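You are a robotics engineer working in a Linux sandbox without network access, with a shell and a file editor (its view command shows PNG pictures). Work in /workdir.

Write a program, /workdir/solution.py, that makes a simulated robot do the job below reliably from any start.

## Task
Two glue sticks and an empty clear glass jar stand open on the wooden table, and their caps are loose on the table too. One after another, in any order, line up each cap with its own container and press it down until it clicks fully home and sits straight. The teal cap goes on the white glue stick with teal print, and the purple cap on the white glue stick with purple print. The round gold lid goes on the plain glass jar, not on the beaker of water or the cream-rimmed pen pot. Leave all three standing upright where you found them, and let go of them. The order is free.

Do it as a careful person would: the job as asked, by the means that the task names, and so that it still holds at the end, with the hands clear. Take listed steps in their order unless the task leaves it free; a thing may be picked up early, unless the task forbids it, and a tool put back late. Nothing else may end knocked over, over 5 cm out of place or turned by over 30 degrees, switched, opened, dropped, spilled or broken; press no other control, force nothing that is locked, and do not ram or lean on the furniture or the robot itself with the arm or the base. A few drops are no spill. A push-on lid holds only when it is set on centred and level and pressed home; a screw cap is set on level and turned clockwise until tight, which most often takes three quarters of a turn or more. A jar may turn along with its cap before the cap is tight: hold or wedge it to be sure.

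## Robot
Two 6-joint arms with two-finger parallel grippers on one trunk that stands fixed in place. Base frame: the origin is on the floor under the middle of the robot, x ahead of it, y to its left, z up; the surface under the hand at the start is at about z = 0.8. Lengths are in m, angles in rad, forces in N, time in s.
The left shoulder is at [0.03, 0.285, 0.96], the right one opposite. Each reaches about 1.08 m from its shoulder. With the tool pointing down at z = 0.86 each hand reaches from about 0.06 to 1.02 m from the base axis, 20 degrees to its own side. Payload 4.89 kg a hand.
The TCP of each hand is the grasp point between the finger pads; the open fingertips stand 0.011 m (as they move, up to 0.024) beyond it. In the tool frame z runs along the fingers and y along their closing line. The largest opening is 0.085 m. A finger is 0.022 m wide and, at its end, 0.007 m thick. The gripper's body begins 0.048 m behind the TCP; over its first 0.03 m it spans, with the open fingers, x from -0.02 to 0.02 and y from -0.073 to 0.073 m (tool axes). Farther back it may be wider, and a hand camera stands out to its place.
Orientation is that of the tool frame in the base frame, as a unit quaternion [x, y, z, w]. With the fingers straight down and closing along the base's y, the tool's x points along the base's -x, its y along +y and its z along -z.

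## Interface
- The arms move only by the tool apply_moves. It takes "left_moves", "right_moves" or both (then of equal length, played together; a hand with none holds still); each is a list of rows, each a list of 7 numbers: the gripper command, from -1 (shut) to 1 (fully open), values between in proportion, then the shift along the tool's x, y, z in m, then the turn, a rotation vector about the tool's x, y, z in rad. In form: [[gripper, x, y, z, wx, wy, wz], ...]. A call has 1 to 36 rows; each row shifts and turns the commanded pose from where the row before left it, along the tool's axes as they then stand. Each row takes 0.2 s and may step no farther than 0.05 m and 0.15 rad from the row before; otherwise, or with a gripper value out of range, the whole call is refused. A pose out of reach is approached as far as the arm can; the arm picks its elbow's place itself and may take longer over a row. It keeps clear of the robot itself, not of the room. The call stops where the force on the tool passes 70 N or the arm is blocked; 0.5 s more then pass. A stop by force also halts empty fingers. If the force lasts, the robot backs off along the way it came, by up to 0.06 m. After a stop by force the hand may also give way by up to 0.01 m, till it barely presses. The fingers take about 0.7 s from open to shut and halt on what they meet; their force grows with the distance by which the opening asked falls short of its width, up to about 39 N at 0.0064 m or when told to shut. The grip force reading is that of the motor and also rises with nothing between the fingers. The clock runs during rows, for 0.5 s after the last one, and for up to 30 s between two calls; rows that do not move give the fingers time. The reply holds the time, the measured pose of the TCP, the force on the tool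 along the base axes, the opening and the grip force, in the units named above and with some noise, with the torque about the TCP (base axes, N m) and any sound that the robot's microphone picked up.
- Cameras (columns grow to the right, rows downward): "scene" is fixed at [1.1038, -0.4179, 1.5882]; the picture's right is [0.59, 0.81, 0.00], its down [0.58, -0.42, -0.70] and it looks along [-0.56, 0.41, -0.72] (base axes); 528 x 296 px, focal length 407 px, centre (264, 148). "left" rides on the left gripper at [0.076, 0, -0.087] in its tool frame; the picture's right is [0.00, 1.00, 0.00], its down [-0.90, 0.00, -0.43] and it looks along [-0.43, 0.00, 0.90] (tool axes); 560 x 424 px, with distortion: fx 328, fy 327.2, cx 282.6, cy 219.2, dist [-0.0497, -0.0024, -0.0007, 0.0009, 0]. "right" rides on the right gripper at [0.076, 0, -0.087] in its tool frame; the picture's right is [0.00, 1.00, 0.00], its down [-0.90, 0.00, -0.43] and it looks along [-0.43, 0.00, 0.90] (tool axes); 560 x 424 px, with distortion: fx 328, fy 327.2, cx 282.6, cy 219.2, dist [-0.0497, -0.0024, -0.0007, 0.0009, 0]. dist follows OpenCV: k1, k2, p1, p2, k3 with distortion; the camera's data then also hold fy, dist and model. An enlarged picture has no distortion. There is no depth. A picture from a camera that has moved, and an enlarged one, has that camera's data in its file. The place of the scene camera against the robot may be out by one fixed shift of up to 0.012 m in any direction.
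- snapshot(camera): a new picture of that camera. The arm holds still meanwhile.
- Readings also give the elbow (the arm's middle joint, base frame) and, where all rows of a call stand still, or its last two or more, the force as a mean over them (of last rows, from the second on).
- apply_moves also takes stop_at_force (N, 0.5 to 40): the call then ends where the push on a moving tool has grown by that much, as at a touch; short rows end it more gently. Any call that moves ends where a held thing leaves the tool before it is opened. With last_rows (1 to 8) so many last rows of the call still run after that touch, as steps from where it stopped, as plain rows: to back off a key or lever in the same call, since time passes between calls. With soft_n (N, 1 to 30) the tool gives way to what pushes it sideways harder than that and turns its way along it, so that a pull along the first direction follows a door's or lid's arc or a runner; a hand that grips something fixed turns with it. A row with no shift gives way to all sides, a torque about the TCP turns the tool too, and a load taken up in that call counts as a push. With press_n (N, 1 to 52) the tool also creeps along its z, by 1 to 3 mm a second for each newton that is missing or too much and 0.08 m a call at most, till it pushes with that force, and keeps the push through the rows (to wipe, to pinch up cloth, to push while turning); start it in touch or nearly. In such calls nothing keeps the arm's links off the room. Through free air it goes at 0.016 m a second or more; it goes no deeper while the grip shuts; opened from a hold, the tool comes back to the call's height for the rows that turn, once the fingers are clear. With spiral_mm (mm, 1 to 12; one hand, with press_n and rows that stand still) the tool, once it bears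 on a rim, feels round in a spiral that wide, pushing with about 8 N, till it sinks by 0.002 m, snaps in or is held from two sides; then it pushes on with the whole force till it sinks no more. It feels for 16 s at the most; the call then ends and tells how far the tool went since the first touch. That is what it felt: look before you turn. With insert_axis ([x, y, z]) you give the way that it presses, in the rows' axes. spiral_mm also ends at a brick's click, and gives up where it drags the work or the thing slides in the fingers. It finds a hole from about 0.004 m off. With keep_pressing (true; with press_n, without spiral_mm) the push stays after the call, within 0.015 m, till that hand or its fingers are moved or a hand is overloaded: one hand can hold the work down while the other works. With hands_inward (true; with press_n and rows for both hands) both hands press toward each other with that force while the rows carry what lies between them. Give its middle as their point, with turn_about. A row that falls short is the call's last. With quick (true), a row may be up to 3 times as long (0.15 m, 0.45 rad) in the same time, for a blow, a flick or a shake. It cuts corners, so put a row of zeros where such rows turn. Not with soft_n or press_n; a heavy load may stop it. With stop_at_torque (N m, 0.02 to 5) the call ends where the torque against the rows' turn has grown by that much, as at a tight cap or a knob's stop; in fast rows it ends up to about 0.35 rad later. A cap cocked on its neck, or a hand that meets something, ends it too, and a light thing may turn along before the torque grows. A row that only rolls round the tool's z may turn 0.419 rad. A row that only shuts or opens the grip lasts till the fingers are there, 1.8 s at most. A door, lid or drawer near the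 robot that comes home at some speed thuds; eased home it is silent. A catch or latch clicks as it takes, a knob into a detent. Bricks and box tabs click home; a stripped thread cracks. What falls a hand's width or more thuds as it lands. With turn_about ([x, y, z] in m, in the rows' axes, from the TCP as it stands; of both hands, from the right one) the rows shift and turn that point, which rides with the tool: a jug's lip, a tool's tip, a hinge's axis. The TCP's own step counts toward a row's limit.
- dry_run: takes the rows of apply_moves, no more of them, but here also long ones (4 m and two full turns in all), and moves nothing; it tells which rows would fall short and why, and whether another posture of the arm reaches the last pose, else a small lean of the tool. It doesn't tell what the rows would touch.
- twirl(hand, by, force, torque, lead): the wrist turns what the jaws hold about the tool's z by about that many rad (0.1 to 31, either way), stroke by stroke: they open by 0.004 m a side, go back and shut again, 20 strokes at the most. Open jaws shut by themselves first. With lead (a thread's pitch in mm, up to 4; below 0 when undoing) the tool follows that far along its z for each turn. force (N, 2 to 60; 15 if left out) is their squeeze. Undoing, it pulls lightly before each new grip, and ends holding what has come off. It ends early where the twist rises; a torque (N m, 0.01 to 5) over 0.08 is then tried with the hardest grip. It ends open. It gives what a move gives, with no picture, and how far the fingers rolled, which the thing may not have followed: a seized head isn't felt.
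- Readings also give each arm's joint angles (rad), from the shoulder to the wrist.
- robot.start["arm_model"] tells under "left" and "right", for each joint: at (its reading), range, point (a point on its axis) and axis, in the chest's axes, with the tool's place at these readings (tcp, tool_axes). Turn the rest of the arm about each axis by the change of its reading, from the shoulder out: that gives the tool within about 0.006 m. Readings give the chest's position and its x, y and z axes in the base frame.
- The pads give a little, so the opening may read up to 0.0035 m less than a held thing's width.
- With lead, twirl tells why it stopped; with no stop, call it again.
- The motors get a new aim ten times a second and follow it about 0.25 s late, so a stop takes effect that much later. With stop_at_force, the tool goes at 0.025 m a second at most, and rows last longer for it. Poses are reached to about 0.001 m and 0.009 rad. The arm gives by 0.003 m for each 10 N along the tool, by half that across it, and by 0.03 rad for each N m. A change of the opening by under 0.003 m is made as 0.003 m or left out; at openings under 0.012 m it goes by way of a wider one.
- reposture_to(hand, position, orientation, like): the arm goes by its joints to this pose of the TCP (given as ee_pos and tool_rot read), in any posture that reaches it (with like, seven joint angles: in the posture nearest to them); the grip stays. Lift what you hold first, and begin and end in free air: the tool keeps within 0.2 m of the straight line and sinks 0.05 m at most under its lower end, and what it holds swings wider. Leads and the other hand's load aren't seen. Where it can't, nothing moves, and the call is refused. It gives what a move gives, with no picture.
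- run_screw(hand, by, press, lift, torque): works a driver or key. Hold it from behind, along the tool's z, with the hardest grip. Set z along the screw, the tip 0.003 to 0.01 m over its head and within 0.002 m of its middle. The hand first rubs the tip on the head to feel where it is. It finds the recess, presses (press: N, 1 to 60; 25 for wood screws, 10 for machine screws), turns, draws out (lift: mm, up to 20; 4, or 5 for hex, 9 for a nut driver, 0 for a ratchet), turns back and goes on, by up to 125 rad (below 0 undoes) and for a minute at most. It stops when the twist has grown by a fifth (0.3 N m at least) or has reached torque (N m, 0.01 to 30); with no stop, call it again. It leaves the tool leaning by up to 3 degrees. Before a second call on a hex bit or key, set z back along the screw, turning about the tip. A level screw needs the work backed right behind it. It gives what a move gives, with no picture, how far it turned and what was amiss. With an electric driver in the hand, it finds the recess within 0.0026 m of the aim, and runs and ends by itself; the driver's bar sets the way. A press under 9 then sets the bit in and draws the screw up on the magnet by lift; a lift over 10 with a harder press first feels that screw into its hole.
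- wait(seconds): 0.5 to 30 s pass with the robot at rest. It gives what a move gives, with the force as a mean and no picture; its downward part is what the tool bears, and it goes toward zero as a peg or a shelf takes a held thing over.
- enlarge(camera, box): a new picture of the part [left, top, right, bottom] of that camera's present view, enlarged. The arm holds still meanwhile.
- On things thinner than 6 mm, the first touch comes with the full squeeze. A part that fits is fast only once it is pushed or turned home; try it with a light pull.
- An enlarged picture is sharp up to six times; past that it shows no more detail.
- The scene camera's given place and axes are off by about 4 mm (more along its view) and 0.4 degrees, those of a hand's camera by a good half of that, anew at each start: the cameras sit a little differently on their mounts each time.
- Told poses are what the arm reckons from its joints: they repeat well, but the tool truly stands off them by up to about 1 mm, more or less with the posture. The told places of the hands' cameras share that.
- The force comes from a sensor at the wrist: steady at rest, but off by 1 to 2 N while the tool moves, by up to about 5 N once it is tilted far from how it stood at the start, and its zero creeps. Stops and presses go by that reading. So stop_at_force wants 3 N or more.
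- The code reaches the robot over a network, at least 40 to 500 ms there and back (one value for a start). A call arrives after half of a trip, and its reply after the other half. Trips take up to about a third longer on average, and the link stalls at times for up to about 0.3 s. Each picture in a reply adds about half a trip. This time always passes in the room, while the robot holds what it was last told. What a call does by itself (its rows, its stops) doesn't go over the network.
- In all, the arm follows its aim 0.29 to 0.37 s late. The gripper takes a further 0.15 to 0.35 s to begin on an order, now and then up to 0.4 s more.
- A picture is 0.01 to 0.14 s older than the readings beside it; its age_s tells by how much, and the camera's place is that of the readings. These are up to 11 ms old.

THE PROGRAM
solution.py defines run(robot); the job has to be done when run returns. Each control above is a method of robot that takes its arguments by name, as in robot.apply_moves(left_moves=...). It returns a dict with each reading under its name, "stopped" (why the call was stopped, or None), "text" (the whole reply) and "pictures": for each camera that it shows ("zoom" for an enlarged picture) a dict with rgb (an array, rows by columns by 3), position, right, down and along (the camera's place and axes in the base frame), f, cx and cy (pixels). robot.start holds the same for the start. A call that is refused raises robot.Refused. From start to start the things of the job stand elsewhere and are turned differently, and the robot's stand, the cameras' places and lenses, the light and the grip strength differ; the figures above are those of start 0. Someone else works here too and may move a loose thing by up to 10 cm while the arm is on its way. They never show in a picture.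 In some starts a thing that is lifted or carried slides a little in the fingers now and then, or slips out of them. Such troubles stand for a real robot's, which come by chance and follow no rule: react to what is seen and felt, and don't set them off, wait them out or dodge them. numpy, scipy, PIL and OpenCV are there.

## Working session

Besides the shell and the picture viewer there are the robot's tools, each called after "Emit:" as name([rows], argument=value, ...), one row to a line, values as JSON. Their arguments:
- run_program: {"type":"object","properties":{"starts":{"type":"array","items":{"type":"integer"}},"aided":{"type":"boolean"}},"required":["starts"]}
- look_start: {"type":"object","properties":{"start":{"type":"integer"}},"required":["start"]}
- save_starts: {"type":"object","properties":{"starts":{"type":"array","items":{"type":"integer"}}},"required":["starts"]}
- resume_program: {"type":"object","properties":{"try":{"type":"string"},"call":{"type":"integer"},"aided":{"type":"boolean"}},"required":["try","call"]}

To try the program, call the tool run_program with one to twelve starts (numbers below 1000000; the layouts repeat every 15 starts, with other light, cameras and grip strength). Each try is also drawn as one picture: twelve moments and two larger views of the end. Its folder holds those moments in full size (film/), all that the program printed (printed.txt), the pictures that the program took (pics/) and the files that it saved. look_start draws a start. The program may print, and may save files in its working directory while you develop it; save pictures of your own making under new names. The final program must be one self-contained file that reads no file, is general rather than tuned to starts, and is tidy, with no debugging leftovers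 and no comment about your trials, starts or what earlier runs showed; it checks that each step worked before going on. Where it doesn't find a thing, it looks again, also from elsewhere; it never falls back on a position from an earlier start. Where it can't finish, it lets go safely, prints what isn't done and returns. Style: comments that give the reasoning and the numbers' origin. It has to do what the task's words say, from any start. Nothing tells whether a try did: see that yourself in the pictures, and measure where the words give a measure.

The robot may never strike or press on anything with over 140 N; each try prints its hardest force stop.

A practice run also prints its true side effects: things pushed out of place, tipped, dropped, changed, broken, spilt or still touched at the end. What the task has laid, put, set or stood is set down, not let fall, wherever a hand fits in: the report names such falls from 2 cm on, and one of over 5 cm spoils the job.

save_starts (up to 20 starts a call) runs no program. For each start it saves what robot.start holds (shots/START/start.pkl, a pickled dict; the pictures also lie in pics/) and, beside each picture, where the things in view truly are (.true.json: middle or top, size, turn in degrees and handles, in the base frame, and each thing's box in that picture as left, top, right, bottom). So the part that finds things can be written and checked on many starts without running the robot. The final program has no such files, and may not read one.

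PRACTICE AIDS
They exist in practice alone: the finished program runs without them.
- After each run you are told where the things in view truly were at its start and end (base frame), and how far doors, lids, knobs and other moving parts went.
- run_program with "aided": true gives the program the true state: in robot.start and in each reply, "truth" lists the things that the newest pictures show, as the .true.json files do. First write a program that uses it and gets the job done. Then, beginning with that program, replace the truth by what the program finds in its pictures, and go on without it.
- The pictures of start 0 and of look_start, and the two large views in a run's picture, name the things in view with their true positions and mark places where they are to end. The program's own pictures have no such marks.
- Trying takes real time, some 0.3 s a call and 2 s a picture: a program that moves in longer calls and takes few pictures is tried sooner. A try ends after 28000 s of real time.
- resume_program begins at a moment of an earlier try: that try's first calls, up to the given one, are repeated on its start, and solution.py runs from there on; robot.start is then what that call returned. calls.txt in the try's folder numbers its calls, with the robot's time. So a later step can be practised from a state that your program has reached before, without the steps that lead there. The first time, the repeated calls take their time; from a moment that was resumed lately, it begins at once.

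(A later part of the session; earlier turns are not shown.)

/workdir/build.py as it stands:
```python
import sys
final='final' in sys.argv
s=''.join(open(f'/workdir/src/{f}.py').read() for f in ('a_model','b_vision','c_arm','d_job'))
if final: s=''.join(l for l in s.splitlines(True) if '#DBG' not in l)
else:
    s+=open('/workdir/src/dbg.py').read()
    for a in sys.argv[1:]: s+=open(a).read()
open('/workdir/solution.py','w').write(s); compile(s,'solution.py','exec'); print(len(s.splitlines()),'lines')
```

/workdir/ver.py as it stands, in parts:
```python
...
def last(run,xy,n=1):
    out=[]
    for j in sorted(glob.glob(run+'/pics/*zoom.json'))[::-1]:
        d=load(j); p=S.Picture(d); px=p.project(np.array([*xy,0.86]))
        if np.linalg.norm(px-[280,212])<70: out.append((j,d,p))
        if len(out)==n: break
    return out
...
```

View /workdir/ver.png

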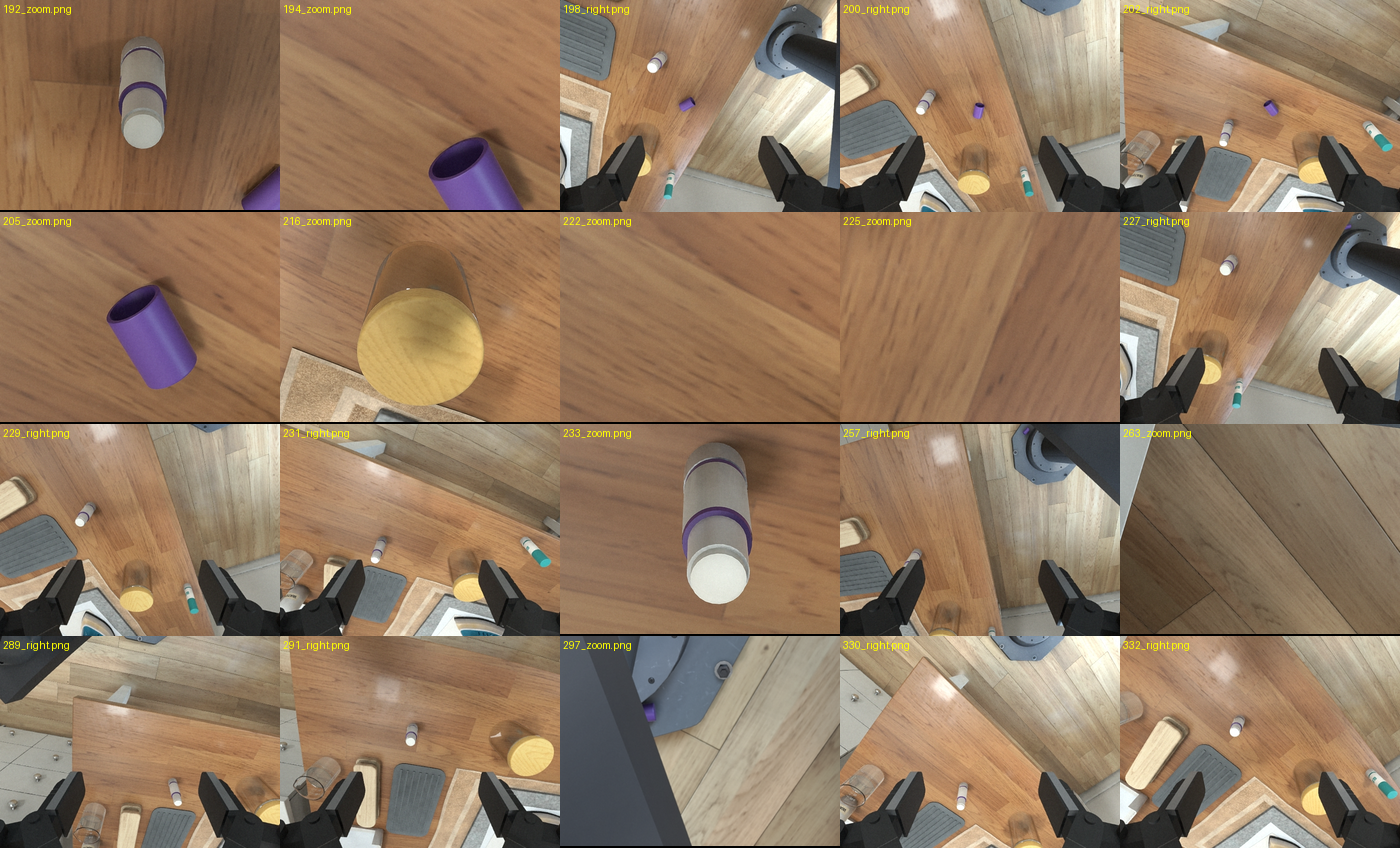

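```bash
cd /workdir && python3 build.py
```

```text
1255 lines
```

Emit:
run_program(starts=[114], aided=true)

```text
start 114: the program ran to its end; ended at 329 s after 187 calls; force stops 0; side effects: none; picture: runs/026_start114/film.png
truly, at the start (base frame, m): glue stick middle [0.742, 0.035, 0.844], turned 2.0 degrees; glue stick middle [0.588, -0.332, 0.844], turned 76.0 degrees; button jar middle [0.736, -0.148, 0.852], turned -109.0 degrees; glue stick cap middle [0.537, -0.212, 0.817], turned -135.0 degrees; glue stick cap middle [0.658, -0.092, 0.817], turned -135.0 degrees
truly, at the end (base frame, m): glue stick middle [0.742, 0.035, 0.844], turned 2.0 degrees; glue stick middle [0.588, -0.332, 0.844], turned 76.0 degrees; button jar middle [0.737, -0.148, 0.852], turned -109.0 degrees; glue stick cap middle [0.588, -0.332, 0.88], turned -149.0 degrees; lid middle [0.737, -0.148, 0.907], turned -161.0 degrees; wooden clapper middle [0.679, -0.558, 0.821], turned -42.0 degrees; silicone iron rest middle [0.799, -0.481, 0.803], turned -45.0 degrees
truly, parts that move: spray button slides from 0 (shut) to 5 (open) mm: -0 at the start, -0 to -0 on the way, -0 at the end; steam dial turns from 0 (shut) to 120 (open) degrees: 0 at the start, 0 to 0 on the way, 0 at the end; heat dial turns from 0 (shut) to 270 (open) degrees: 0 at the start, 0 to 0 on the way, 0 at the end; filler flap turns from 0 (shut) to 125 (open) degrees: 0 at the start, 0 to 0 on the way, 0 at the end
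The jar is shut.
The teal glue stick is shut.
The purple glue stick is shut.
```

```bash
cd /workdir && cat > solution.py <<'EOF'
def run(robot):
    s=robot.start
    print({k:s.get(k) for k in('t','right_ee_pos','right_width','right_grip_force','right_wrist_force','stopped','heard')})
    r=robot.enlarge(camera='right',box=[140,212,420,424])
    print([(t['name'],t['centre'],t.get('tilt')) for t in r.get('truth') or [] if 'cap' in t['name']])
    robot.snapshot(camera='scene')
EOF
```

```text
(no output)
```

Emit:
resume_program(try="025_start114", call=176, aided=true)

```text
start 114: the program ran to its end; ended at 313 s after 2 calls; force stops 0; side effects: glue stick/cap is still touched; picture: runs/027_start114/film.png
truly, at the start (base frame, m): glue stick middle [0.742, 0.035, 0.844], turned 2.0 degrees; glue stick middle [0.588, -0.332, 0.844], turned 76.0 degrees; button jar middle [0.736, -0.148, 0.852], turned -109.0 degrees; glue stick cap middle [0.537, -0.212, 0.817], turned -135.0 degrees; glue stick cap middle [0.658, -0.092, 0.817], turned -135.0 degrees
truly, at the end (base frame, m): glue stick middle [0.742, 0.035, 0.844], turned 2.0 degrees; glue stick middle [0.588, -0.332, 0.844], turned 76.0 degrees; button jar middle [0.736, -0.148, 0.852], turned -109.0 degrees; glue stick cap middle [0.579, -0.202, 0.812], turned -78.0 degrees; lid middle [0.736, -0.148, 0.907], turned -155.0 degrees; glue stick cap middle [0.742, 0.035, 0.88], turned -124.0 degrees; silicone iron rest middle [0.799, -0.481, 0.803], turned -45.0 degrees
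{'t': 312.6, 'right_ee_pos': [0.58, -0.202, 0.8359], 'right_width': 0.0244, 'right_grip_force': 44.4, 'right_wrist_force': [0.8, 0.0, -0.1], 'stopped': None, 'heard': None}
[('glue stick cap', [0.579, -0.202, 0.812], 90), ('glue stick cap', [0.742, 0.035, 0.88], 0)]
```

Emit:
resume_program(try="025_start114", call=177, aided=true)

```text
start 114: the program ran to its end; ended at 315 s after 2 calls; force stops 0; side effects: glue stick/cap is still touched; picture: runs/028_start114/film.png
truly, at the start (base frame, m): glue stick middle [0.742, 0.035, 0.844], turned 2.0 degrees; glue stick middle [0.588, -0.332, 0.844], turned 76.0 degrees; button jar middle [0.736, -0.148, 0.852], turned -109.0 degrees; glue stick cap middle [0.537, -0.212, 0.817], turned -135.0 degrees; glue stick cap middle [0.658, -0.092, 0.817], turned -135.0 degrees
truly, at the end (base frame, m): glue stick middle [0.742, 0.035, 0.844], turned 2.0 degrees; glue stick middle [0.588, -0.332, 0.844], turned 76.0 degrees; button jar middle [0.736, -0.148, 0.852], turned -109.0 degrees; glue stick cap middle [0.58, -0.202, 0.952], turned -78.0 degrees; lid middle [0.736, -0.148, 0.907], turned -155.0 degrees; glue stick cap middle [0.742, 0.035, 0.88], turned -124.0 degrees; silicone iron rest middle [0.799, -0.481, 0.803], turned -45.0 degrees
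{'t': 314.9, 'right_ee_pos': [0.58, -0.2019, 0.9757], 'right_width': 0.0244, 'right_grip_force': 44.4, 'right_wrist_force': [1.0, 0.3, -0.5], 'stopped': None, 'heard': None}
[('glue stick cap', [0.58, -0.202, 0.952], 90), ('glue stick cap', [0.742, 0.035, 0.88], 0)]
```

Emit:
resume_program(try="025_start114", call=178, aided=true)

```text
start 114: the program ran to its end; ended at 318 s after 2 calls; force stops 0; side effects: glue stick/cap is still touched; picture: runs/029_start114/film.png
truly, at the start (base frame, m): glue stick middle [0.742, 0.035, 0.844], turned 2.0 degrees; glue stick middle [0.588, -0.332, 0.844], turned 76.0 degrees; button jar middle [0.736, -0.148, 0.852], turned -109.0 degrees; glue stick cap middle [0.537, -0.212, 0.817], turned -135.0 degrees; glue stick cap middle [0.658, -0.092, 0.817], turned -135.0 degrees
truly, at the end (base frame, m): glue stick middle [0.742, 0.035, 0.844], turned 2.0 degrees; glue stick middle [0.588, -0.332, 0.844], turned 76.0 degrees; button jar middle [0.736, -0.148, 0.852], turned -109.0 degrees; glue stick cap middle [0.537, -0.21, 0.952], turned -138.0 degrees; lid middle [0.736, -0.148, 0.907], turned -155.0 degrees; glue stick cap middle [0.742, 0.035, 0.88], turned -124.0 degrees; wooden clapper middle [0.679, -0.558, 0.821], turned -42.0 degrees; filling cup middle [0.548, -0.597, 0.847], turned 45.0 degrees; silicone iron rest middle [0.799, -0.481, 0.803], turned -45.0 degrees
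{'t': 317.9, 'right_ee_pos': [0.5369, -0.2108, 0.9755], 'right_width': 0.0244, 'right_grip_force': 44.4, 'right_wrist_force': [0.7, -0.4, 0.2], 'stopped': None, 'heard': None}
[('glue stick cap', [0.537, -0.21, 0.952], 90), ('glue stick cap', [0.742, 0.035, 0.88], 0)]
```

Emit:
resume_program(try="025_start114", call=179, aided=true)

```text
start 114: the program ran to its end; ended at 319 s after 2 calls; force stops 0; side effects: glue stick/cap is still touched; picture: runs/030_start114/film.png
truly, at the start (base frame, m): glue stick middle [0.742, 0.035, 0.844], turned 2.0 degrees; glue stick middle [0.588, -0.332, 0.844], turned 76.0 degrees; button jar middle [0.736, -0.148, 0.852], turned -109.0 degrees; glue stick cap middle [0.537, -0.212, 0.817], turned -135.0 degrees; glue stick cap middle [0.658, -0.092, 0.817], turned -135.0 degrees
truly, at the end (base frame, m): glue stick middle [0.742, 0.035, 0.844], turned 2.0 degrees; glue stick middle [0.588, -0.332, 0.844], turned 76.0 degrees; button jar middle [0.736, -0.148, 0.852], turned -109.0 degrees; glue stick cap middle [0.537, -0.21, 0.951], turned -138.0 degrees; lid middle [0.736, -0.148, 0.907], turned -155.0 degrees; glue stick cap middle [0.742, 0.035, 0.88], turned -124.0 degrees; wooden clapper middle [0.679, -0.558, 0.821], turned -42.0 degrees; filling cup middle [0.548, -0.597, 0.847], turned 45.0 degrees; silicone iron rest middle [0.799, -0.481, 0.803], turned -45.0 degrees
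{'t': 319.2, 'right_ee_pos': [0.5369, -0.2108, 0.9755], 'right_width': 0.024, 'right_grip_force': 44.4, 'right_wrist_force': [0.6, -0.5, -0.4], 'stopped': None, 'heard': None}
[('glue stick cap', [0.537, -0.21, 0.951], 90), ('glue stick cap', [0.742, 0.035, 0.88], 0)]
```

```bash
cd /workdir && cat > solution.py <<'EOF'
def run(robot):
    robot.reposture_to(hand='left', position=[0.68, 0.08, 1.14], orientation=[0, 1, 0, 0])
    r=robot.snapshot(camera='left')
    print([(t['name'],t['centre'],t.get('tilt')) for t in r.get('truth') or [] if 'cap' in t['name'] or t['name']=='lid'])
EOF
for s in 113 115 118 120 121 124; do echo $s $(tail -1 runs/025_start$s/calls.txt); done; sed -n 176,180p runs/025_start114/calls.txt
```

```text
113 181 398.0 s enlarge
115 192 358.7 s enlarge
118 185 336.7 s enlarge
120 195 345.1 s enlarge
121 191 409.1 s enlarge
124 191 346.6 s enlarge
176 312.6 s apply_moves
177 314.9 s apply_moves
178 316.6 s apply_moves
179 318.0 s apply_moves
180 319.9 s apply_moves
```

Emit:
resume_program(try="025_start115", call=192, aided=true)

```text
start 115: the program ran to its end; ended at 361 s after 2 calls; force stops 0; side effects: none; picture: runs/031_start115/film.png
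truly, at the start (base frame, m): glue stick middle [0.583, -0.078, 0.844], turned -162.0 degrees; glue stick middle [0.548, -0.233, 0.844], turned -119.0 degrees; button jar middle [0.836, 0.093, 0.852], turned -115.0 degrees; trigger middle [0.674, -0.613, 0.95], turned to -0.0 degrees (shut 0.0, open 17.0); wooden clapper middle [0.679, -0.488, 0.821], turned -42.0 degrees; filling cup middle [0.548, -0.527, 0.847], turned 45.0 degrees; silicone iron rest middle [0.799, -0.41, 0.803], turned -45.0 degrees; water sprayer middle [0.665, -0.631, 0.897], turned -115.0 degrees; glue stick cap middle [0.658, -0.021, 0.817], turned -135.0 degrees; glue stick cap middle [0.537, -0.141, 0.817], turned -135.0 degrees
truly, at the end (base frame, m): glue stick middle [0.583, -0.078, 0.844], turned -162.0 degrees; glue stick middle [0.548, -0.232, 0.844], turned -119.0 degrees; button jar middle [0.836, 0.093, 0.852], turned -115.0 degrees; glue stick cap middle [0.548, -0.232, 0.88], turned -159.0 degrees; glue stick cap middle [0.583, -0.078, 0.88], turned -121.0 degrees; lid middle [0.836, 0.093, 0.907], turned -71.0 degrees; filling cup middle [0.548, -0.527, 0.847], turned 45.0 degrees; wooden clapper middle [0.679, -0.488, 0.821], turned -42.0 degrees; silicone iron rest middle [0.799, -0.41, 0.803], turned -45.0 degrees; trigger middle [0.674, -0.613, 0.95], turned to -0.0 degrees (shut 0.0, open 17.0); water sprayer middle [0.665, -0.631, 0.897], turned -115.0 degrees
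truly, parts that move: trigger turns from 0 (shut) to 17 (open) degrees: -0 at the start, -0 to -0 on the way, -0 at the end; spray button slides from 0 (shut) to 5 (open) mm: -0 at the start, -0 to -0 on the way, -0 at the end; steam dial turns from 0 (shut) to 120 (open) degrees: 0 at the start, 0 to 0 on the way, 0 at the end; heat dial turns from 0 (shut) to 270 (open) degrees: 0 at the start, 0 to 0 on the way, 0 at the end; grey power button slides from 0 (shut) to 2 (open) mm: -0 at the start, -0 to -0 on the way, -0 at the end
[('glue stick cap', [0.548, -0.232, 0.88], 0), ('glue stick cap', [0.583, -0.078, 0.88], 0), ('lid', [0.836, 0.093, 0.907], 0)]
```

Emit:
resume_program(try="025_start118", call=185, aided=true)

```text
start 118: the program ran to its end; ended at 339 s after 2 calls; force stops 0; side effects: none; picture: runs/032_start118/film.png
truly, at the start (base frame, m): glue stick middle [0.682, -0.068, 0.844], turned 162.0 degrees; glue stick middle [0.397, -0.399, 0.844], turned -160.0 degrees; button jar middle [0.68, -0.194, 0.852], turned -112.0 degrees; filling cup middle [0.513, -0.562, 0.847], turned 45.0 degrees; glue stick cap middle [0.502, -0.177, 0.817], turned -135.0 degrees; trigger middle [0.638, -0.648, 0.95], turned to -0.0 degrees (shut 0.0, open 17.0); wooden clapper middle [0.644, -0.523, 0.821], turned -42.0 degrees; glue stick cap middle [0.622, -0.056, 0.817], turned -135.0 degrees; water sprayer middle [0.63, -0.666, 0.897], turned -115.0 degrees
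truly, at the end (base frame, m): glue stick middle [0.683, -0.069, 0.844], turned 162.0 degrees; glue stick middle [0.397, -0.4, 0.844], turned -160.0 degrees; button jar middle [0.68, -0.194, 0.852], turned -112.0 degrees; glue stick cap middle [0.397, -0.4, 0.88], turned -160.0 degrees; filling cup middle [0.513, -0.562, 0.847], turned 45.0 degrees; glue stick cap middle [0.683, -0.069, 0.88], turned -96.0 degrees; lid middle [0.68, -0.194, 0.907], turned -162.0 degrees; wooden clapper middle [0.644, -0.523, 0.821], turned -42.0 degrees
truly, parts that move: trigger turns from 0 (shut) to 17 (open) degrees: -0 at the start, -0 to -0 on the way, -0 at the end
[('glue stick cap', [0.397, -0.4, 0.88], 0), ('glue stick cap', [0.683, -0.069, 0.88], 0), ('lid', [0.68, -0.194, 0.907], 0)]
```

Emit:
resume_program(try="025_start120", call=195, aided=true)

```text
start 120: the program ran to its end; ended at 347 s after 2 calls; force stops 0; side effects: none; picture: runs/033_start120/film.png
truly, at the start (base frame, m): glue stick middle [0.872, -0.08, 0.844], turned 48.0 degrees; glue stick middle [0.477, -0.325, 0.844], turned 9.0 degrees; button jar middle [0.719, -0.016, 0.852], turned 70.0 degrees; glue stick cap middle [0.502, -0.177, 0.817], turned -135.0 degrees; wooden clapper middle [0.643, -0.523, 0.821], turned -42.0 degrees; silicone iron rest middle [0.764, -0.445, 0.803], turned -45.0 degrees; filling cup middle [0.513, -0.562, 0.847], turned 45.0 degrees; glue stick cap middle [0.622, -0.057, 0.817], turned -135.0 degrees; water sprayer middle [0.63, -0.666, 0.897], turned -115.0 degrees
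truly, at the end (base frame, m): glue stick middle [0.872, -0.08, 0.844], turned 48.0 degrees; glue stick middle [0.477, -0.325, 0.844], turned 10.0 degrees; button jar middle [0.719, -0.016, 0.852], turned 70.0 degrees; glue stick cap middle [0.477, -0.325, 0.88], turned -151.0 degrees; lid middle [0.719, -0.016, 0.907], turned -150.0 degrees; filling cup middle [0.513, -0.562, 0.847], turned 45.0 degrees; wooden clapper middle [0.643, -0.523, 0.821], turned -42.0 degrees; glue stick cap middle [0.872, -0.08, 0.88], turned -145.0 degrees; silicone iron rest middle [0.764, -0.445, 0.803], turned -45.0 degrees; water sprayer middle [0.63, -0.666, 0.897], turned -115.0 degrees
truly, parts that move: spray button slides from 0 (shut) to 5 (open) mm: -0 at the start, -0 to -0 on the way, -0 at the end; steam dial turns from 0 (shut) to 120 (open) degrees: 0 at the start, 0 to 0 on the way, 0 at the end; filler flap turns from 0 (shut) to 125 (open) degrees: 0 at the start, 0 to 0 on the way, 0 at the end; heat dial turns from 0 (shut) to 270 (open) degrees: 0 at the start, 0 to 0 on the way, 0 at the end
[('glue stick cap', [0.477, -0.325, 0.88], 0), ('lid', [0.719, -0.016, 0.907], 0), ('glue stick cap', [0.872, -0.08, 0.88], 0)]
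```

Emit:
resume_program(try="025_start121", call=191, aided=true)

```text
start 121: the program ran to its end; ended at 412 s after 2 calls; force stops 0; side effects: none; picture: runs/034_start121/film.png
truly, at the start (base frame, m): glue stick middle [0.705, -0.211, 0.844], turned -5.0 degrees; glue stick middle [0.571, -0.338, 0.844], turned 162.0 degrees; button jar middle [0.756, 0.121, 0.852], turned -67.0 degrees; filling cup middle [0.583, -0.491, 0.847], turned 45.0 degrees; trigger middle [0.709, -0.578, 0.95], turned to -0.0 degrees (shut 0.0, open 17.0); glue stick cap middle [0.693, 0.014, 0.817], turned -135.0 degrees; wooden clapper middle [0.714, -0.452, 0.821], turned -42.0 degrees; glue stick cap middle [0.573, -0.106, 0.817], turned -135.0 degrees; water sprayer middle [0.701, -0.596, 0.897], turned -115.0 degrees; silicone iron rest middle [0.834, -0.375, 0.803], turned -45.0 degrees
truly, at the end (base frame, m): glue stick middle [0.705, -0.211, 0.844], turned -5.0 degrees; glue stick middle [0.571, -0.338, 0.844], turned 162.0 degrees; button jar middle [0.756, 0.121, 0.852], turned -67.0 degrees; glue stick cap middle [0.571, -0.338, 0.88], turned -157.0 degrees; filling cup middle [0.583, -0.491, 0.847], turned 45.0 degrees; lid middle [0.756, 0.121, 0.907], turned -144.0 degrees; glue stick cap middle [0.705, -0.211, 0.88], turned -166.0 degrees; trigger middle [0.709, -0.578, 0.95], turned to -0.0 degrees (shut 0.0, open 17.0); wooden clapper middle [0.714, -0.452, 0.821], turned -42.0 degrees; water sprayer middle [0.701, -0.596, 0.897], turned -115.0 degrees; silicone iron rest middle [0.834, -0.375, 0.803], turned -45.0 degrees
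truly, parts that move: trigger turns from 0 (shut) to 17 (open) degrees: -0 at the start, -0 to -0 on the way, -0 at the end; spray button slides from 0 (shut) to 5 (open) mm: -0 at the start, -0 to -0 on the way, -0 at the end; steam dial turns from 0 (shut) to 120 (open) degrees: 0 at the start, 0 to 0 on the way, 0 at the end; grey power button slides from 0 (shut) to 2 (open) mm: -0 at the start, -0 to -0 on the way, -0 at the end; heat dial turns from 0 (shut) to 270 (open) degrees: 0 at the start, 0 to 0 on the way, 0 at the end
[('glue stick cap', [0.571, -0.338, 0.88], 0), ('lid', [0.756, 0.121, 0.907], 0), ('glue stick cap', [0.705, -0.211, 0.88], 0)]
```

Emit:
resume_program(try="025_start124", call=191, aided=true)

```text
start 124: the program ran to its end; ended at 349 s after 2 calls; force stops 0; side effects: none; picture: runs/035_start124/film.png
truly, at the start (base frame, m): glue stick middle [0.651, -0.101, 0.844], turned 100.0 degrees; glue stick middle [0.574, -0.295, 0.844], turned -92.0 degrees; button jar middle [0.749, 0.083, 0.852], turned -123.0 degrees; glue stick cap middle [0.537, -0.141, 0.817], turned -135.0 degrees; glue stick cap middle [0.658, -0.021, 0.817], turned -135.0 degrees; filling cup middle [0.548, -0.527, 0.847], turned 45.0 degrees; trigger middle [0.674, -0.613, 0.95], turned to -0.0 degrees (shut 0.0, open 17.0); wooden clapper middle [0.679, -0.488, 0.821], turned -42.0 degrees; silicone iron rest middle [0.799, -0.41, 0.803], turned -45.0 degrees
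truly, at the end (base frame, m): glue stick middle [0.651, -0.101, 0.844], turned 100.0 degrees; glue stick middle [0.574, -0.295, 0.844], turned -92.0 degrees; button jar middle [0.749, 0.083, 0.852], turned -123.0 degrees; glue stick cap middle [0.574, -0.295, 0.88], turned -152.0 degrees; lid middle [0.749, 0.083, 0.907], turned -145.0 degrees; glue stick cap middle [0.651, -0.101, 0.88], turned -155.0 degrees; filling cup middle [0.548, -0.527, 0.847], turned 45.0 degrees; wooden clapper middle [0.679, -0.488, 0.821], turned -42.0 degrees; trigger middle [0.674, -0.613, 0.95], turned to -0.0 degrees (shut 0.0, open 17.0); silicone iron rest middle [0.799, -0.41, 0.803], turned -45.0 degrees; water sprayer middle [0.665, -0.631, 0.897], turned -115.0 degrees
truly, parts that move: trigger turns from 0 (shut) to 17 (open) degrees: -0 at the start, -0 to -0 on the way, -0 at the end; spray button slides from 0 (shut) to 5 (open) mm: -0 at the start, -0 to -0 on the way, -0 at the end; filler flap turns from 0 (shut) to 125 (open) degrees: 0 at the start, 0 to 0 on the way, 0 at the end; steam dial turns from 0 (shut) to 120 (open) degrees: 0 at the start, 0 to 0 on the way, 0 at the end; heat dial turns from 0 (shut) to 270 (open) degrees: 0 at the start, 0 to 0 on the way, 0 at the end
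[('glue stick cap', [0.574, -0.295, 0.88], 0), ('lid', [0.749, 0.083, 0.907], 0), ('glue stick cap', [0.651, -0.101, 0.88], 0)]
```

Emit:
resume_program(try="025_start113", call=181, aided=true)

```text
start 113: the program ran to its end; ended at 402 s after 2 calls; force stops 0; side effects: none; picture: runs/036_start113/film.png
truly, at the start (base frame, m): glue stick middle [0.73, -0.178, 0.844], turned 89.0 degrees; glue stick middle [0.42, -0.288, 0.844], turned 173.0 degrees; button jar middle [0.827, 0.058, 0.852], turned 148.0 degrees; trigger middle [0.674, -0.613, 0.95], turned to -0.0 degrees (shut 0.0, open 17.0); filling cup middle [0.548, -0.527, 0.847], turned 45.0 degrees; wooden clapper middle [0.679, -0.488, 0.821], turned -42.0 degrees; water sprayer middle [0.665, -0.631, 0.897], turned -115.0 degrees; silicone iron rest middle [0.799, -0.41, 0.803], turned -45.0 degrees; glue stick cap middle [0.537, -0.141, 0.817], turned -135.0 degrees; glue stick cap middle [0.658, -0.021, 0.817], turned -135.0 degrees
truly, at the end (base frame, m): glue stick middle [0.73, -0.178, 0.844], turned 89.0 degrees; glue stick middle [0.42, -0.288, 0.844], turned 173.0 degrees; button jar middle [0.827, 0.058, 0.852], turned 148.0 degrees; glue stick cap middle [0.42, -0.288, 0.88], turned -145.0 degrees; lid middle [0.827, 0.058, 0.907], turned -149.0 degrees; filling cup middle [0.548, -0.527, 0.847], turned 45.0 degrees; glue stick cap middle [0.73, -0.178, 0.88], turned -149.0 degrees; wooden clapper middle [0.679, -0.488, 0.821], turned -42.0 degrees; water sprayer middle [0.665, -0.631, 0.897], turned -115.0 degrees
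truly, parts that move: trigger turns from 0 (shut) to 17 (open) degrees: -0 at the start, -0 to -0 on the way, -0 at the end; spray button slides from 0 (shut) to 5 (open) mm: -0 at the start, -0 to -0 on the way, -0 at the end; steam dial turns from 0 (shut) to 120 (open) degrees: 0 at the start, 0 to 0 on the way, 0 at the end; heat dial turns from 0 (shut) to 270 (open) degrees: 0 at the start, 0 to 0 on the way, 0 at the end; grey power button slides from 0 (shut) to 2 (open) mm: -0 at the start, -0 to -0 on the way, -0 at the end
[('glue stick cap', [0.42, -0.288, 0.88], 0), ('lid', [0.827, 0.058, 0.907], 0), ('glue stick cap', [0.73, -0.178, 0.88], 0)]
```

```bash
cd /workdir && python3 build.py final && cmp solution.py final_v3.py && cmp solution.py runs/025_start124/solution.py && echo same && awk 'length>100' solution.py | wc -l && grep -n -i 'dbg\|truth\|open(\|imread\|trial' solution.py
```

```text
1206 lines
same
0
```

Emit:
run_program(starts=[125,126,127], aided=false)

```text
start 125: the program ran to its end; ended at 359 s after 200 calls; force stops 0; side effects: none; picture: runs/037_start125/film.png
truly, at the start (base frame, m): glue stick middle [0.531, -0.095, 0.844], turned 83.0 degrees; glue stick middle [0.629, -0.171, 0.844], turned -112.0 degrees; button jar middle [0.768, -0.065, 0.852], turned -42.0 degrees; glue stick cap middle [0.502, -0.177, 0.817], turned -135.0 degrees; filling cup middle [0.513, -0.562, 0.847], turned 45.0 degrees; wooden clapper middle [0.644, -0.523, 0.821], turned -42.0 degrees; silicone iron rest middle [0.764, -0.445, 0.803], turned -45.0 degrees; glue stick cap middle [0.622, -0.056, 0.817], turned -135.0 degrees; water sprayer middle [0.63, -0.666, 0.897], turned -115.0 degrees
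truly, at the end (base frame, m): glue stick middle [0.531, -0.095, 0.844], turned 83.0 degrees; glue stick middle [0.629, -0.171, 0.844], turned -112.0 degrees; button jar middle [0.768, -0.065, 0.852], turned -42.0 degrees; glue stick cap middle [0.629, -0.171, 0.88], turned -140.0 degrees; glue stick cap middle [0.531, -0.095, 0.88], turned -134.0 degrees; lid middle [0.768, -0.065, 0.907], turned -150.0 degrees; silicone iron rest middle [0.764, -0.445, 0.803], turned -45.0 degrees; filler flap middle [1.01, -0.178, 0.914], turned to 0.0 degrees (shut 0.0, open 125.0)
truly, parts that move: spray button slides from 0 (shut) to 5 (open) mm: -0 at the start, -0 to -0 on the way, -0 at the end; steam dial turns from 0 (shut) to 120 (open) degrees: 0 at the start, 0 to 0 on the way, 0 at the end; filler flap turns from 0 (shut) to 125 (open) degrees: 0 at the start, 0 to 0 on the way, 0 at the end; heat dial turns from 0 (shut) to 270 (open) degrees: 0 at the start, 0 to 0 on the way, 0 at the end; grey power button slides from 0 (shut) to 2 (open) mm: -0 at the start, -0 to -0 on the way, -0 at the end
The jar is shut.
The teal glue stick is shut.
The purple glue stick is shut.

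start 126: the program ran to its end; ended at 361 s after 200 calls; force stops 0; side effects: none; picture: runs/037_start126/film.png
truly, at the start (base frame, m): glue stick middle [0.875, -0.025, 0.844], turned -169.0 degrees; glue stick middle [0.602, -0.252, 0.844], turned 167.0 degrees; button jar middle [0.827, 0.115, 0.852], turned 101.0 degrees; glue stick cap middle [0.693, 0.014, 0.817], turned -135.0 degrees; glue stick cap middle [0.573, -0.106, 0.817], turned -135.0 degrees; filling cup middle [0.583, -0.491, 0.847], turned 45.0 degrees
truly, at the end (base frame, m): glue stick middle [0.876, -0.025, 0.844], turned -169.0 degrees; glue stick middle [0.602, -0.252, 0.844], turned 167.0 degrees; button jar middle [0.827, 0.115, 0.852], turned 101.0 degrees; glue stick cap middle [0.602, -0.252, 0.88], turned -149.0 degrees; filling cup middle [0.583, -0.491, 0.847], turned 45.0 degrees; wooden clapper middle [0.714, -0.453, 0.821], turned -42.0 degrees; silicone iron rest middle [0.834, -0.375, 0.803], turned -45.0 degrees; water sprayer middle [0.701, -0.596, 0.897], turned -115.0 degrees; glue stick cap middle [0.876, -0.025, 0.88], turned -147.0 degrees
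truly, parts that move: trigger turns from 0 (shut) to 17 (open) degrees: -0 at the start, -0 to -0 on the way, -0 at the end; spray button slides from 0 (shut) to 5 (open) mm: -0 at the start, -0 to -0 on the way, -0 at the end; filler flap turns from 0 (shut) to 125 (open) degrees: 0 at the start, 0 to 0 on the way, 0 at the end; steam dial turns from 0 (shut) to 120 (open) degrees: 0 at the start, 0 to 0 on the way, 0 at the end; heat dial turns from 0 (shut) to 270 (open) degrees: 0 at the start, 0 to 0 on the way, 0 at the end; grey power button slides from 0 (shut) to 2 (open) mm: -0 at the start, -0 to -0 on the way, -0 at the end
The jar is shut.
The teal glue stick is shut.
The purple glue stick is shut.

start 127: the program ran to its end; ended at 331 s after 191 calls; force stops 0; side effects: none; picture: runs/037_start127/film.png
truly, at the start (base frame, m): glue stick middle [0.936, -0.041, 0.844], turned 132.0 degrees; glue stick middle [0.604, -0.349, 0.844], turned 131.0 degrees; button jar middle [0.857, 0.058, 0.852], turned -60.0 degrees; glue stick cap middle [0.693, -0.057, 0.817], turned -135.0 degrees; filling cup middle [0.583, -0.562, 0.847], turned 45.0 degrees; glue stick cap middle [0.573, -0.177, 0.817], turned -135.0 degrees; trigger middle [0.709, -0.649, 0.95], turned to -0.0 degrees (shut 0.0, open 17.0); wooden clapper middle [0.714, -0.523, 0.821], turned -42.0 degrees
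truly, at the end (base frame, m): glue stick middle [0.936, -0.041, 0.844], turned 132.0 degrees; glue stick middle [0.604, -0.349, 0.844], turned 131.0 degrees; button jar middle [0.857, 0.058, 0.852], turned -60.0 degrees; glue stick cap middle [0.604, -0.349, 0.88], turned -149.0 degrees; wooden clapper middle [0.714, -0.523, 0.821], turned -42.0 degrees; silicone iron rest middle [0.834, -0.445, 0.803], turned -45.0 degrees
truly, parts that move: trigger turns from 0 (shut) to 17 (open) degrees: -0 at the start, -0 to -0 on the way, -0 at the end; spray button slides from 0 (shut) to 5 (open) mm: -0 at the start, -0 to -0 on the way, -0 at the end; filler flap turns from 0 (shut) to 125 (open) degrees: 0 at the start, 0 to 0 on the way, 0 at the end; steam dial turns from 0 (shut) to 120 (open) degrees: 0 at the start, 0 to 0 on the way, 0 at the end; heat dial turns from 0 (shut) to 270 (open) degrees: 0 at the start, 0 to 0 on the way, 0 at the end; grey power button slides from 0 (shut) to 2 (open) mm: -0 at the start, -0 to -0 on the way, -0 at the end
The jar is shut.
The teal glue stick is shut.
The purple glue stick is shut.
```

```bash
cd /workdir; cat > solution.py <<'EOF'
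def run(robot):
    robot.reposture_to(hand='left', position=[0.74, 0.08, 1.14], orientation=[0, 1, 0, 0])
    r=robot.snapshot(camera='left')
    print([(t['name'],t['centre'],t.get('tilt')) for t in r.get('truth') or [] if 'cap' in t['name'] or t['name']=='lid'])
EOF
cat > ver4.py <<'EOF'
from ver import *
P={113:((.73,-.178),(.42,-.288)),115:((.583,-.078),(.548,-.232)),116:((.76,-.152),(.562,-.061)),117:((.768,.023),(.885,-.115)),118:((.683,-.069),(.397,-.4)),119:((.541,.017),(.482,-.348)),120:((.872,-.08),(.477,-.325)),121:((.705,-.211),(.571,-.338)),122:((.645,-.074),(.604,-.15)),123:((.865,.02),(.613,-.218)),124:((.651,-.101),(.574,-.295)),125:((.531,-.095),(.629,-.171)),126:((.876,-.025),(.602,-.252)),127:((.936,-.041),(.604,-.349))}
cols=[]
for s,xs in P.items():
    run=glob.glob(f'runs/0{25 if s<125 else 37}_start{s}')[0]; c=[]
    for xy in xs:
        im=last(run,xy)[0][1]['rgb'][50:380,205:355,::-1].copy(); cv2.putText(im,str(s),(3,22),0,.8,(0,0,255),2); c.append(cv2.resize(im,None,fx=.62,fy=.62,interpolation=cv2.INTER_AREA))
    cols.append(np.vstack(c))
cv2.imwrite('ver.png',np.hstack(cols))
EOF
python3 ver4.py
```

```text
(no output)
```

Emit:
resume_program(try="037_start126", call=200, aided=true)

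```text
start 126: the program ran to its end; ended at 364 s after 2 calls; force stops 0; side effects: none; picture: runs/038_start126/film.png
truly, at the start (base frame, m): glue stick middle [0.875, -0.025, 0.844], turned -169.0 degrees; glue stick middle [0.602, -0.252, 0.844], turned 167.0 degrees; button jar middle [0.827, 0.115, 0.852], turned 101.0 degrees; glue stick cap middle [0.693, 0.014, 0.817], turned -135.0 degrees; glue stick cap middle [0.573, -0.106, 0.817], turned -135.0 degrees; filling cup middle [0.583, -0.491, 0.847], turned 45.0 degrees
truly, at the end (base frame, m): glue stick middle [0.876, -0.025, 0.844], turned -169.0 degrees; glue stick middle [0.602, -0.252, 0.844], turned 167.0 degrees; button jar middle [0.827, 0.115, 0.852], turned 101.0 degrees; glue stick cap middle [0.602, -0.252, 0.88], turned -149.0 degrees; lid middle [0.827, 0.115, 0.907], turned -146.0 degrees; filling cup middle [0.583, -0.491, 0.847], turned 45.0 degrees; wooden clapper middle [0.714, -0.453, 0.821], turned -42.0 degrees; glue stick cap middle [0.876, -0.025, 0.88], turned -147.0 degrees; silicone iron rest middle [0.834, -0.375, 0.803], turned -45.0 degrees; water sprayer middle [0.701, -0.596, 0.897], turned -115.0 degrees; spray button middle [1.091, -0.101, 0.943], slid to -0.0 (shut 0.0, open 0.005); steam dial middle [1.107, -0.091, 0.945], turned to 0.0 degrees (shut 0.0, open 120.0); filler flap middle [1.08, -0.108, 0.914], turned to 0.0 degrees (shut 0.0, open 125.0)
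truly, parts that move: trigger turns from 0 (shut) to 17 (open) degrees: -0 at the start, -0 to -0 on the way, -0 at the end; spray button slides from 0 (shut) to 5 (open) mm: -0 at the start, -0 to -0 on the way, -0 at the end; filler flap turns from 0 (shut) to 125 (open) degrees: 0 at the start, 0 to 0 on the way, 0 at the end; steam dial turns from 0 (shut) to 120 (open) degrees: 0 at the start, 0 to 0 on the way, 0 at the end; heat dial turns from 0 (shut) to 270 (open) degrees: 0 at the start, 0 to 0 on the way, 0 at the end; grey power button slides from 0 (shut) to 2 (open) mm: -0 at the start, -0 to -0 on the way, -0 at the end
[('glue stick cap', [0.602, -0.252, 0.88], 0), ('lid', [0.827, 0.115, 0.907], 0), ('glue stick cap', [0.876, -0.025, 0.88], 0)]
```

Emit:
resume_program(try="037_start127", call=191, aided=true)

```text
start 127: the program ran to its end; ended at 333 s after 2 calls; force stops 0; side effects: none; picture: runs/039_start127/film.png
truly, at the start (base frame, m): glue stick middle [0.936, -0.041, 0.844], turned 132.0 degrees; glue stick middle [0.604, -0.349, 0.844], turned 131.0 degrees; button jar middle [0.857, 0.058, 0.852], turned -60.0 degrees; glue stick cap middle [0.693, -0.057, 0.817], turned -135.0 degrees; filling cup middle [0.583, -0.562, 0.847], turned 45.0 degrees; glue stick cap middle [0.573, -0.177, 0.817], turned -135.0 degrees; trigger middle [0.709, -0.649, 0.95], turned to -0.0 degrees (shut 0.0, open 17.0); wooden clapper middle [0.714, -0.523, 0.821], turned -42.0 degrees
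truly, at the end (base frame, m): glue stick middle [0.936, -0.041, 0.844], turned 132.0 degrees; glue stick middle [0.604, -0.349, 0.844], turned 131.0 degrees; button jar middle [0.857, 0.058, 0.852], turned -60.0 degrees; glue stick cap middle [0.604, -0.349, 0.88], turned -149.0 degrees; lid middle [0.857, 0.058, 0.907], turned -114.0 degrees; wooden clapper middle [0.714, -0.523, 0.821], turned -42.0 degrees; glue stick cap middle [0.936, -0.041, 0.88], turned -112.0 degrees; silicone iron rest middle [0.834, -0.445, 0.803], turned -45.0 degrees
truly, parts that move: trigger turns from 0 (shut) to 17 (open) degrees: -0 at the start, -0 to -0 on the way, -0 at the end; spray button slides from 0 (shut) to 5 (open) mm: -0 at the start, -0 to -0 on the way, -0 at the end; filler flap turns from 0 (shut) to 125 (open) degrees: 0 at the start, 0 to 0 on the way, 0 at the end; steam dial turns from 0 (shut) to 120 (open) degrees: 0 at the start, 0 to 0 on the way, 0 at the end; heat dial turns from 0 (shut) to 270 (open) degrees: 0 at the start, 0 to 0 on the way, 0 at the end; grey power button slides from 0 (shut) to 2 (open) mm: -0 at the start, -0 to -0 on the way, -0 at the end
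[('glue stick cap', [0.604, -0.349, 0.88], 0), ('lid', [0.857, 0.058, 0.907], 0), ('glue stick cap', [0.936, -0.041, 0.88], 0)]
```

```bash
cd /workdir && cp final_v3.py solution.py && cmp solution.py runs/037_start127/solution.py && echo "restored, identical to the tried file" && head -12 solution.py && tail -3 solution.py
```

```text
restored, identical to the tried file
"""Puts the caps on two glue sticks and the lid on a glass jar.

All six things are bodies of revolution of known size, so they are found and measured by
fitting their outlines to pictures from the hand cameras. Each cover (cap or lid) is picked
up, measured in the fingers, centred over its container, slid on until it meets its catch,
let go, and pressed home with the shut fingertips. After any setback (a thing moved, a cover
dropped or askew) the pair is looked at anew and taken up from the state it is in; a fallen
cap is stood up first. Lengths are in m unless marked.
"""
from contextlib import suppress
from dataclasses import dataclass, field
from functools import lru_cache

def run(robot):
    Job(robot).run()
```

View /workdir/ver.png

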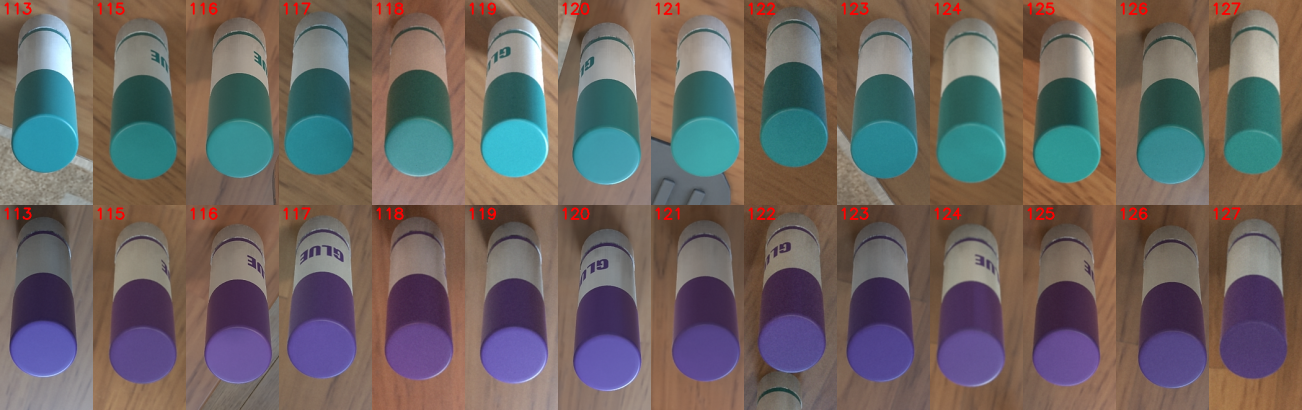

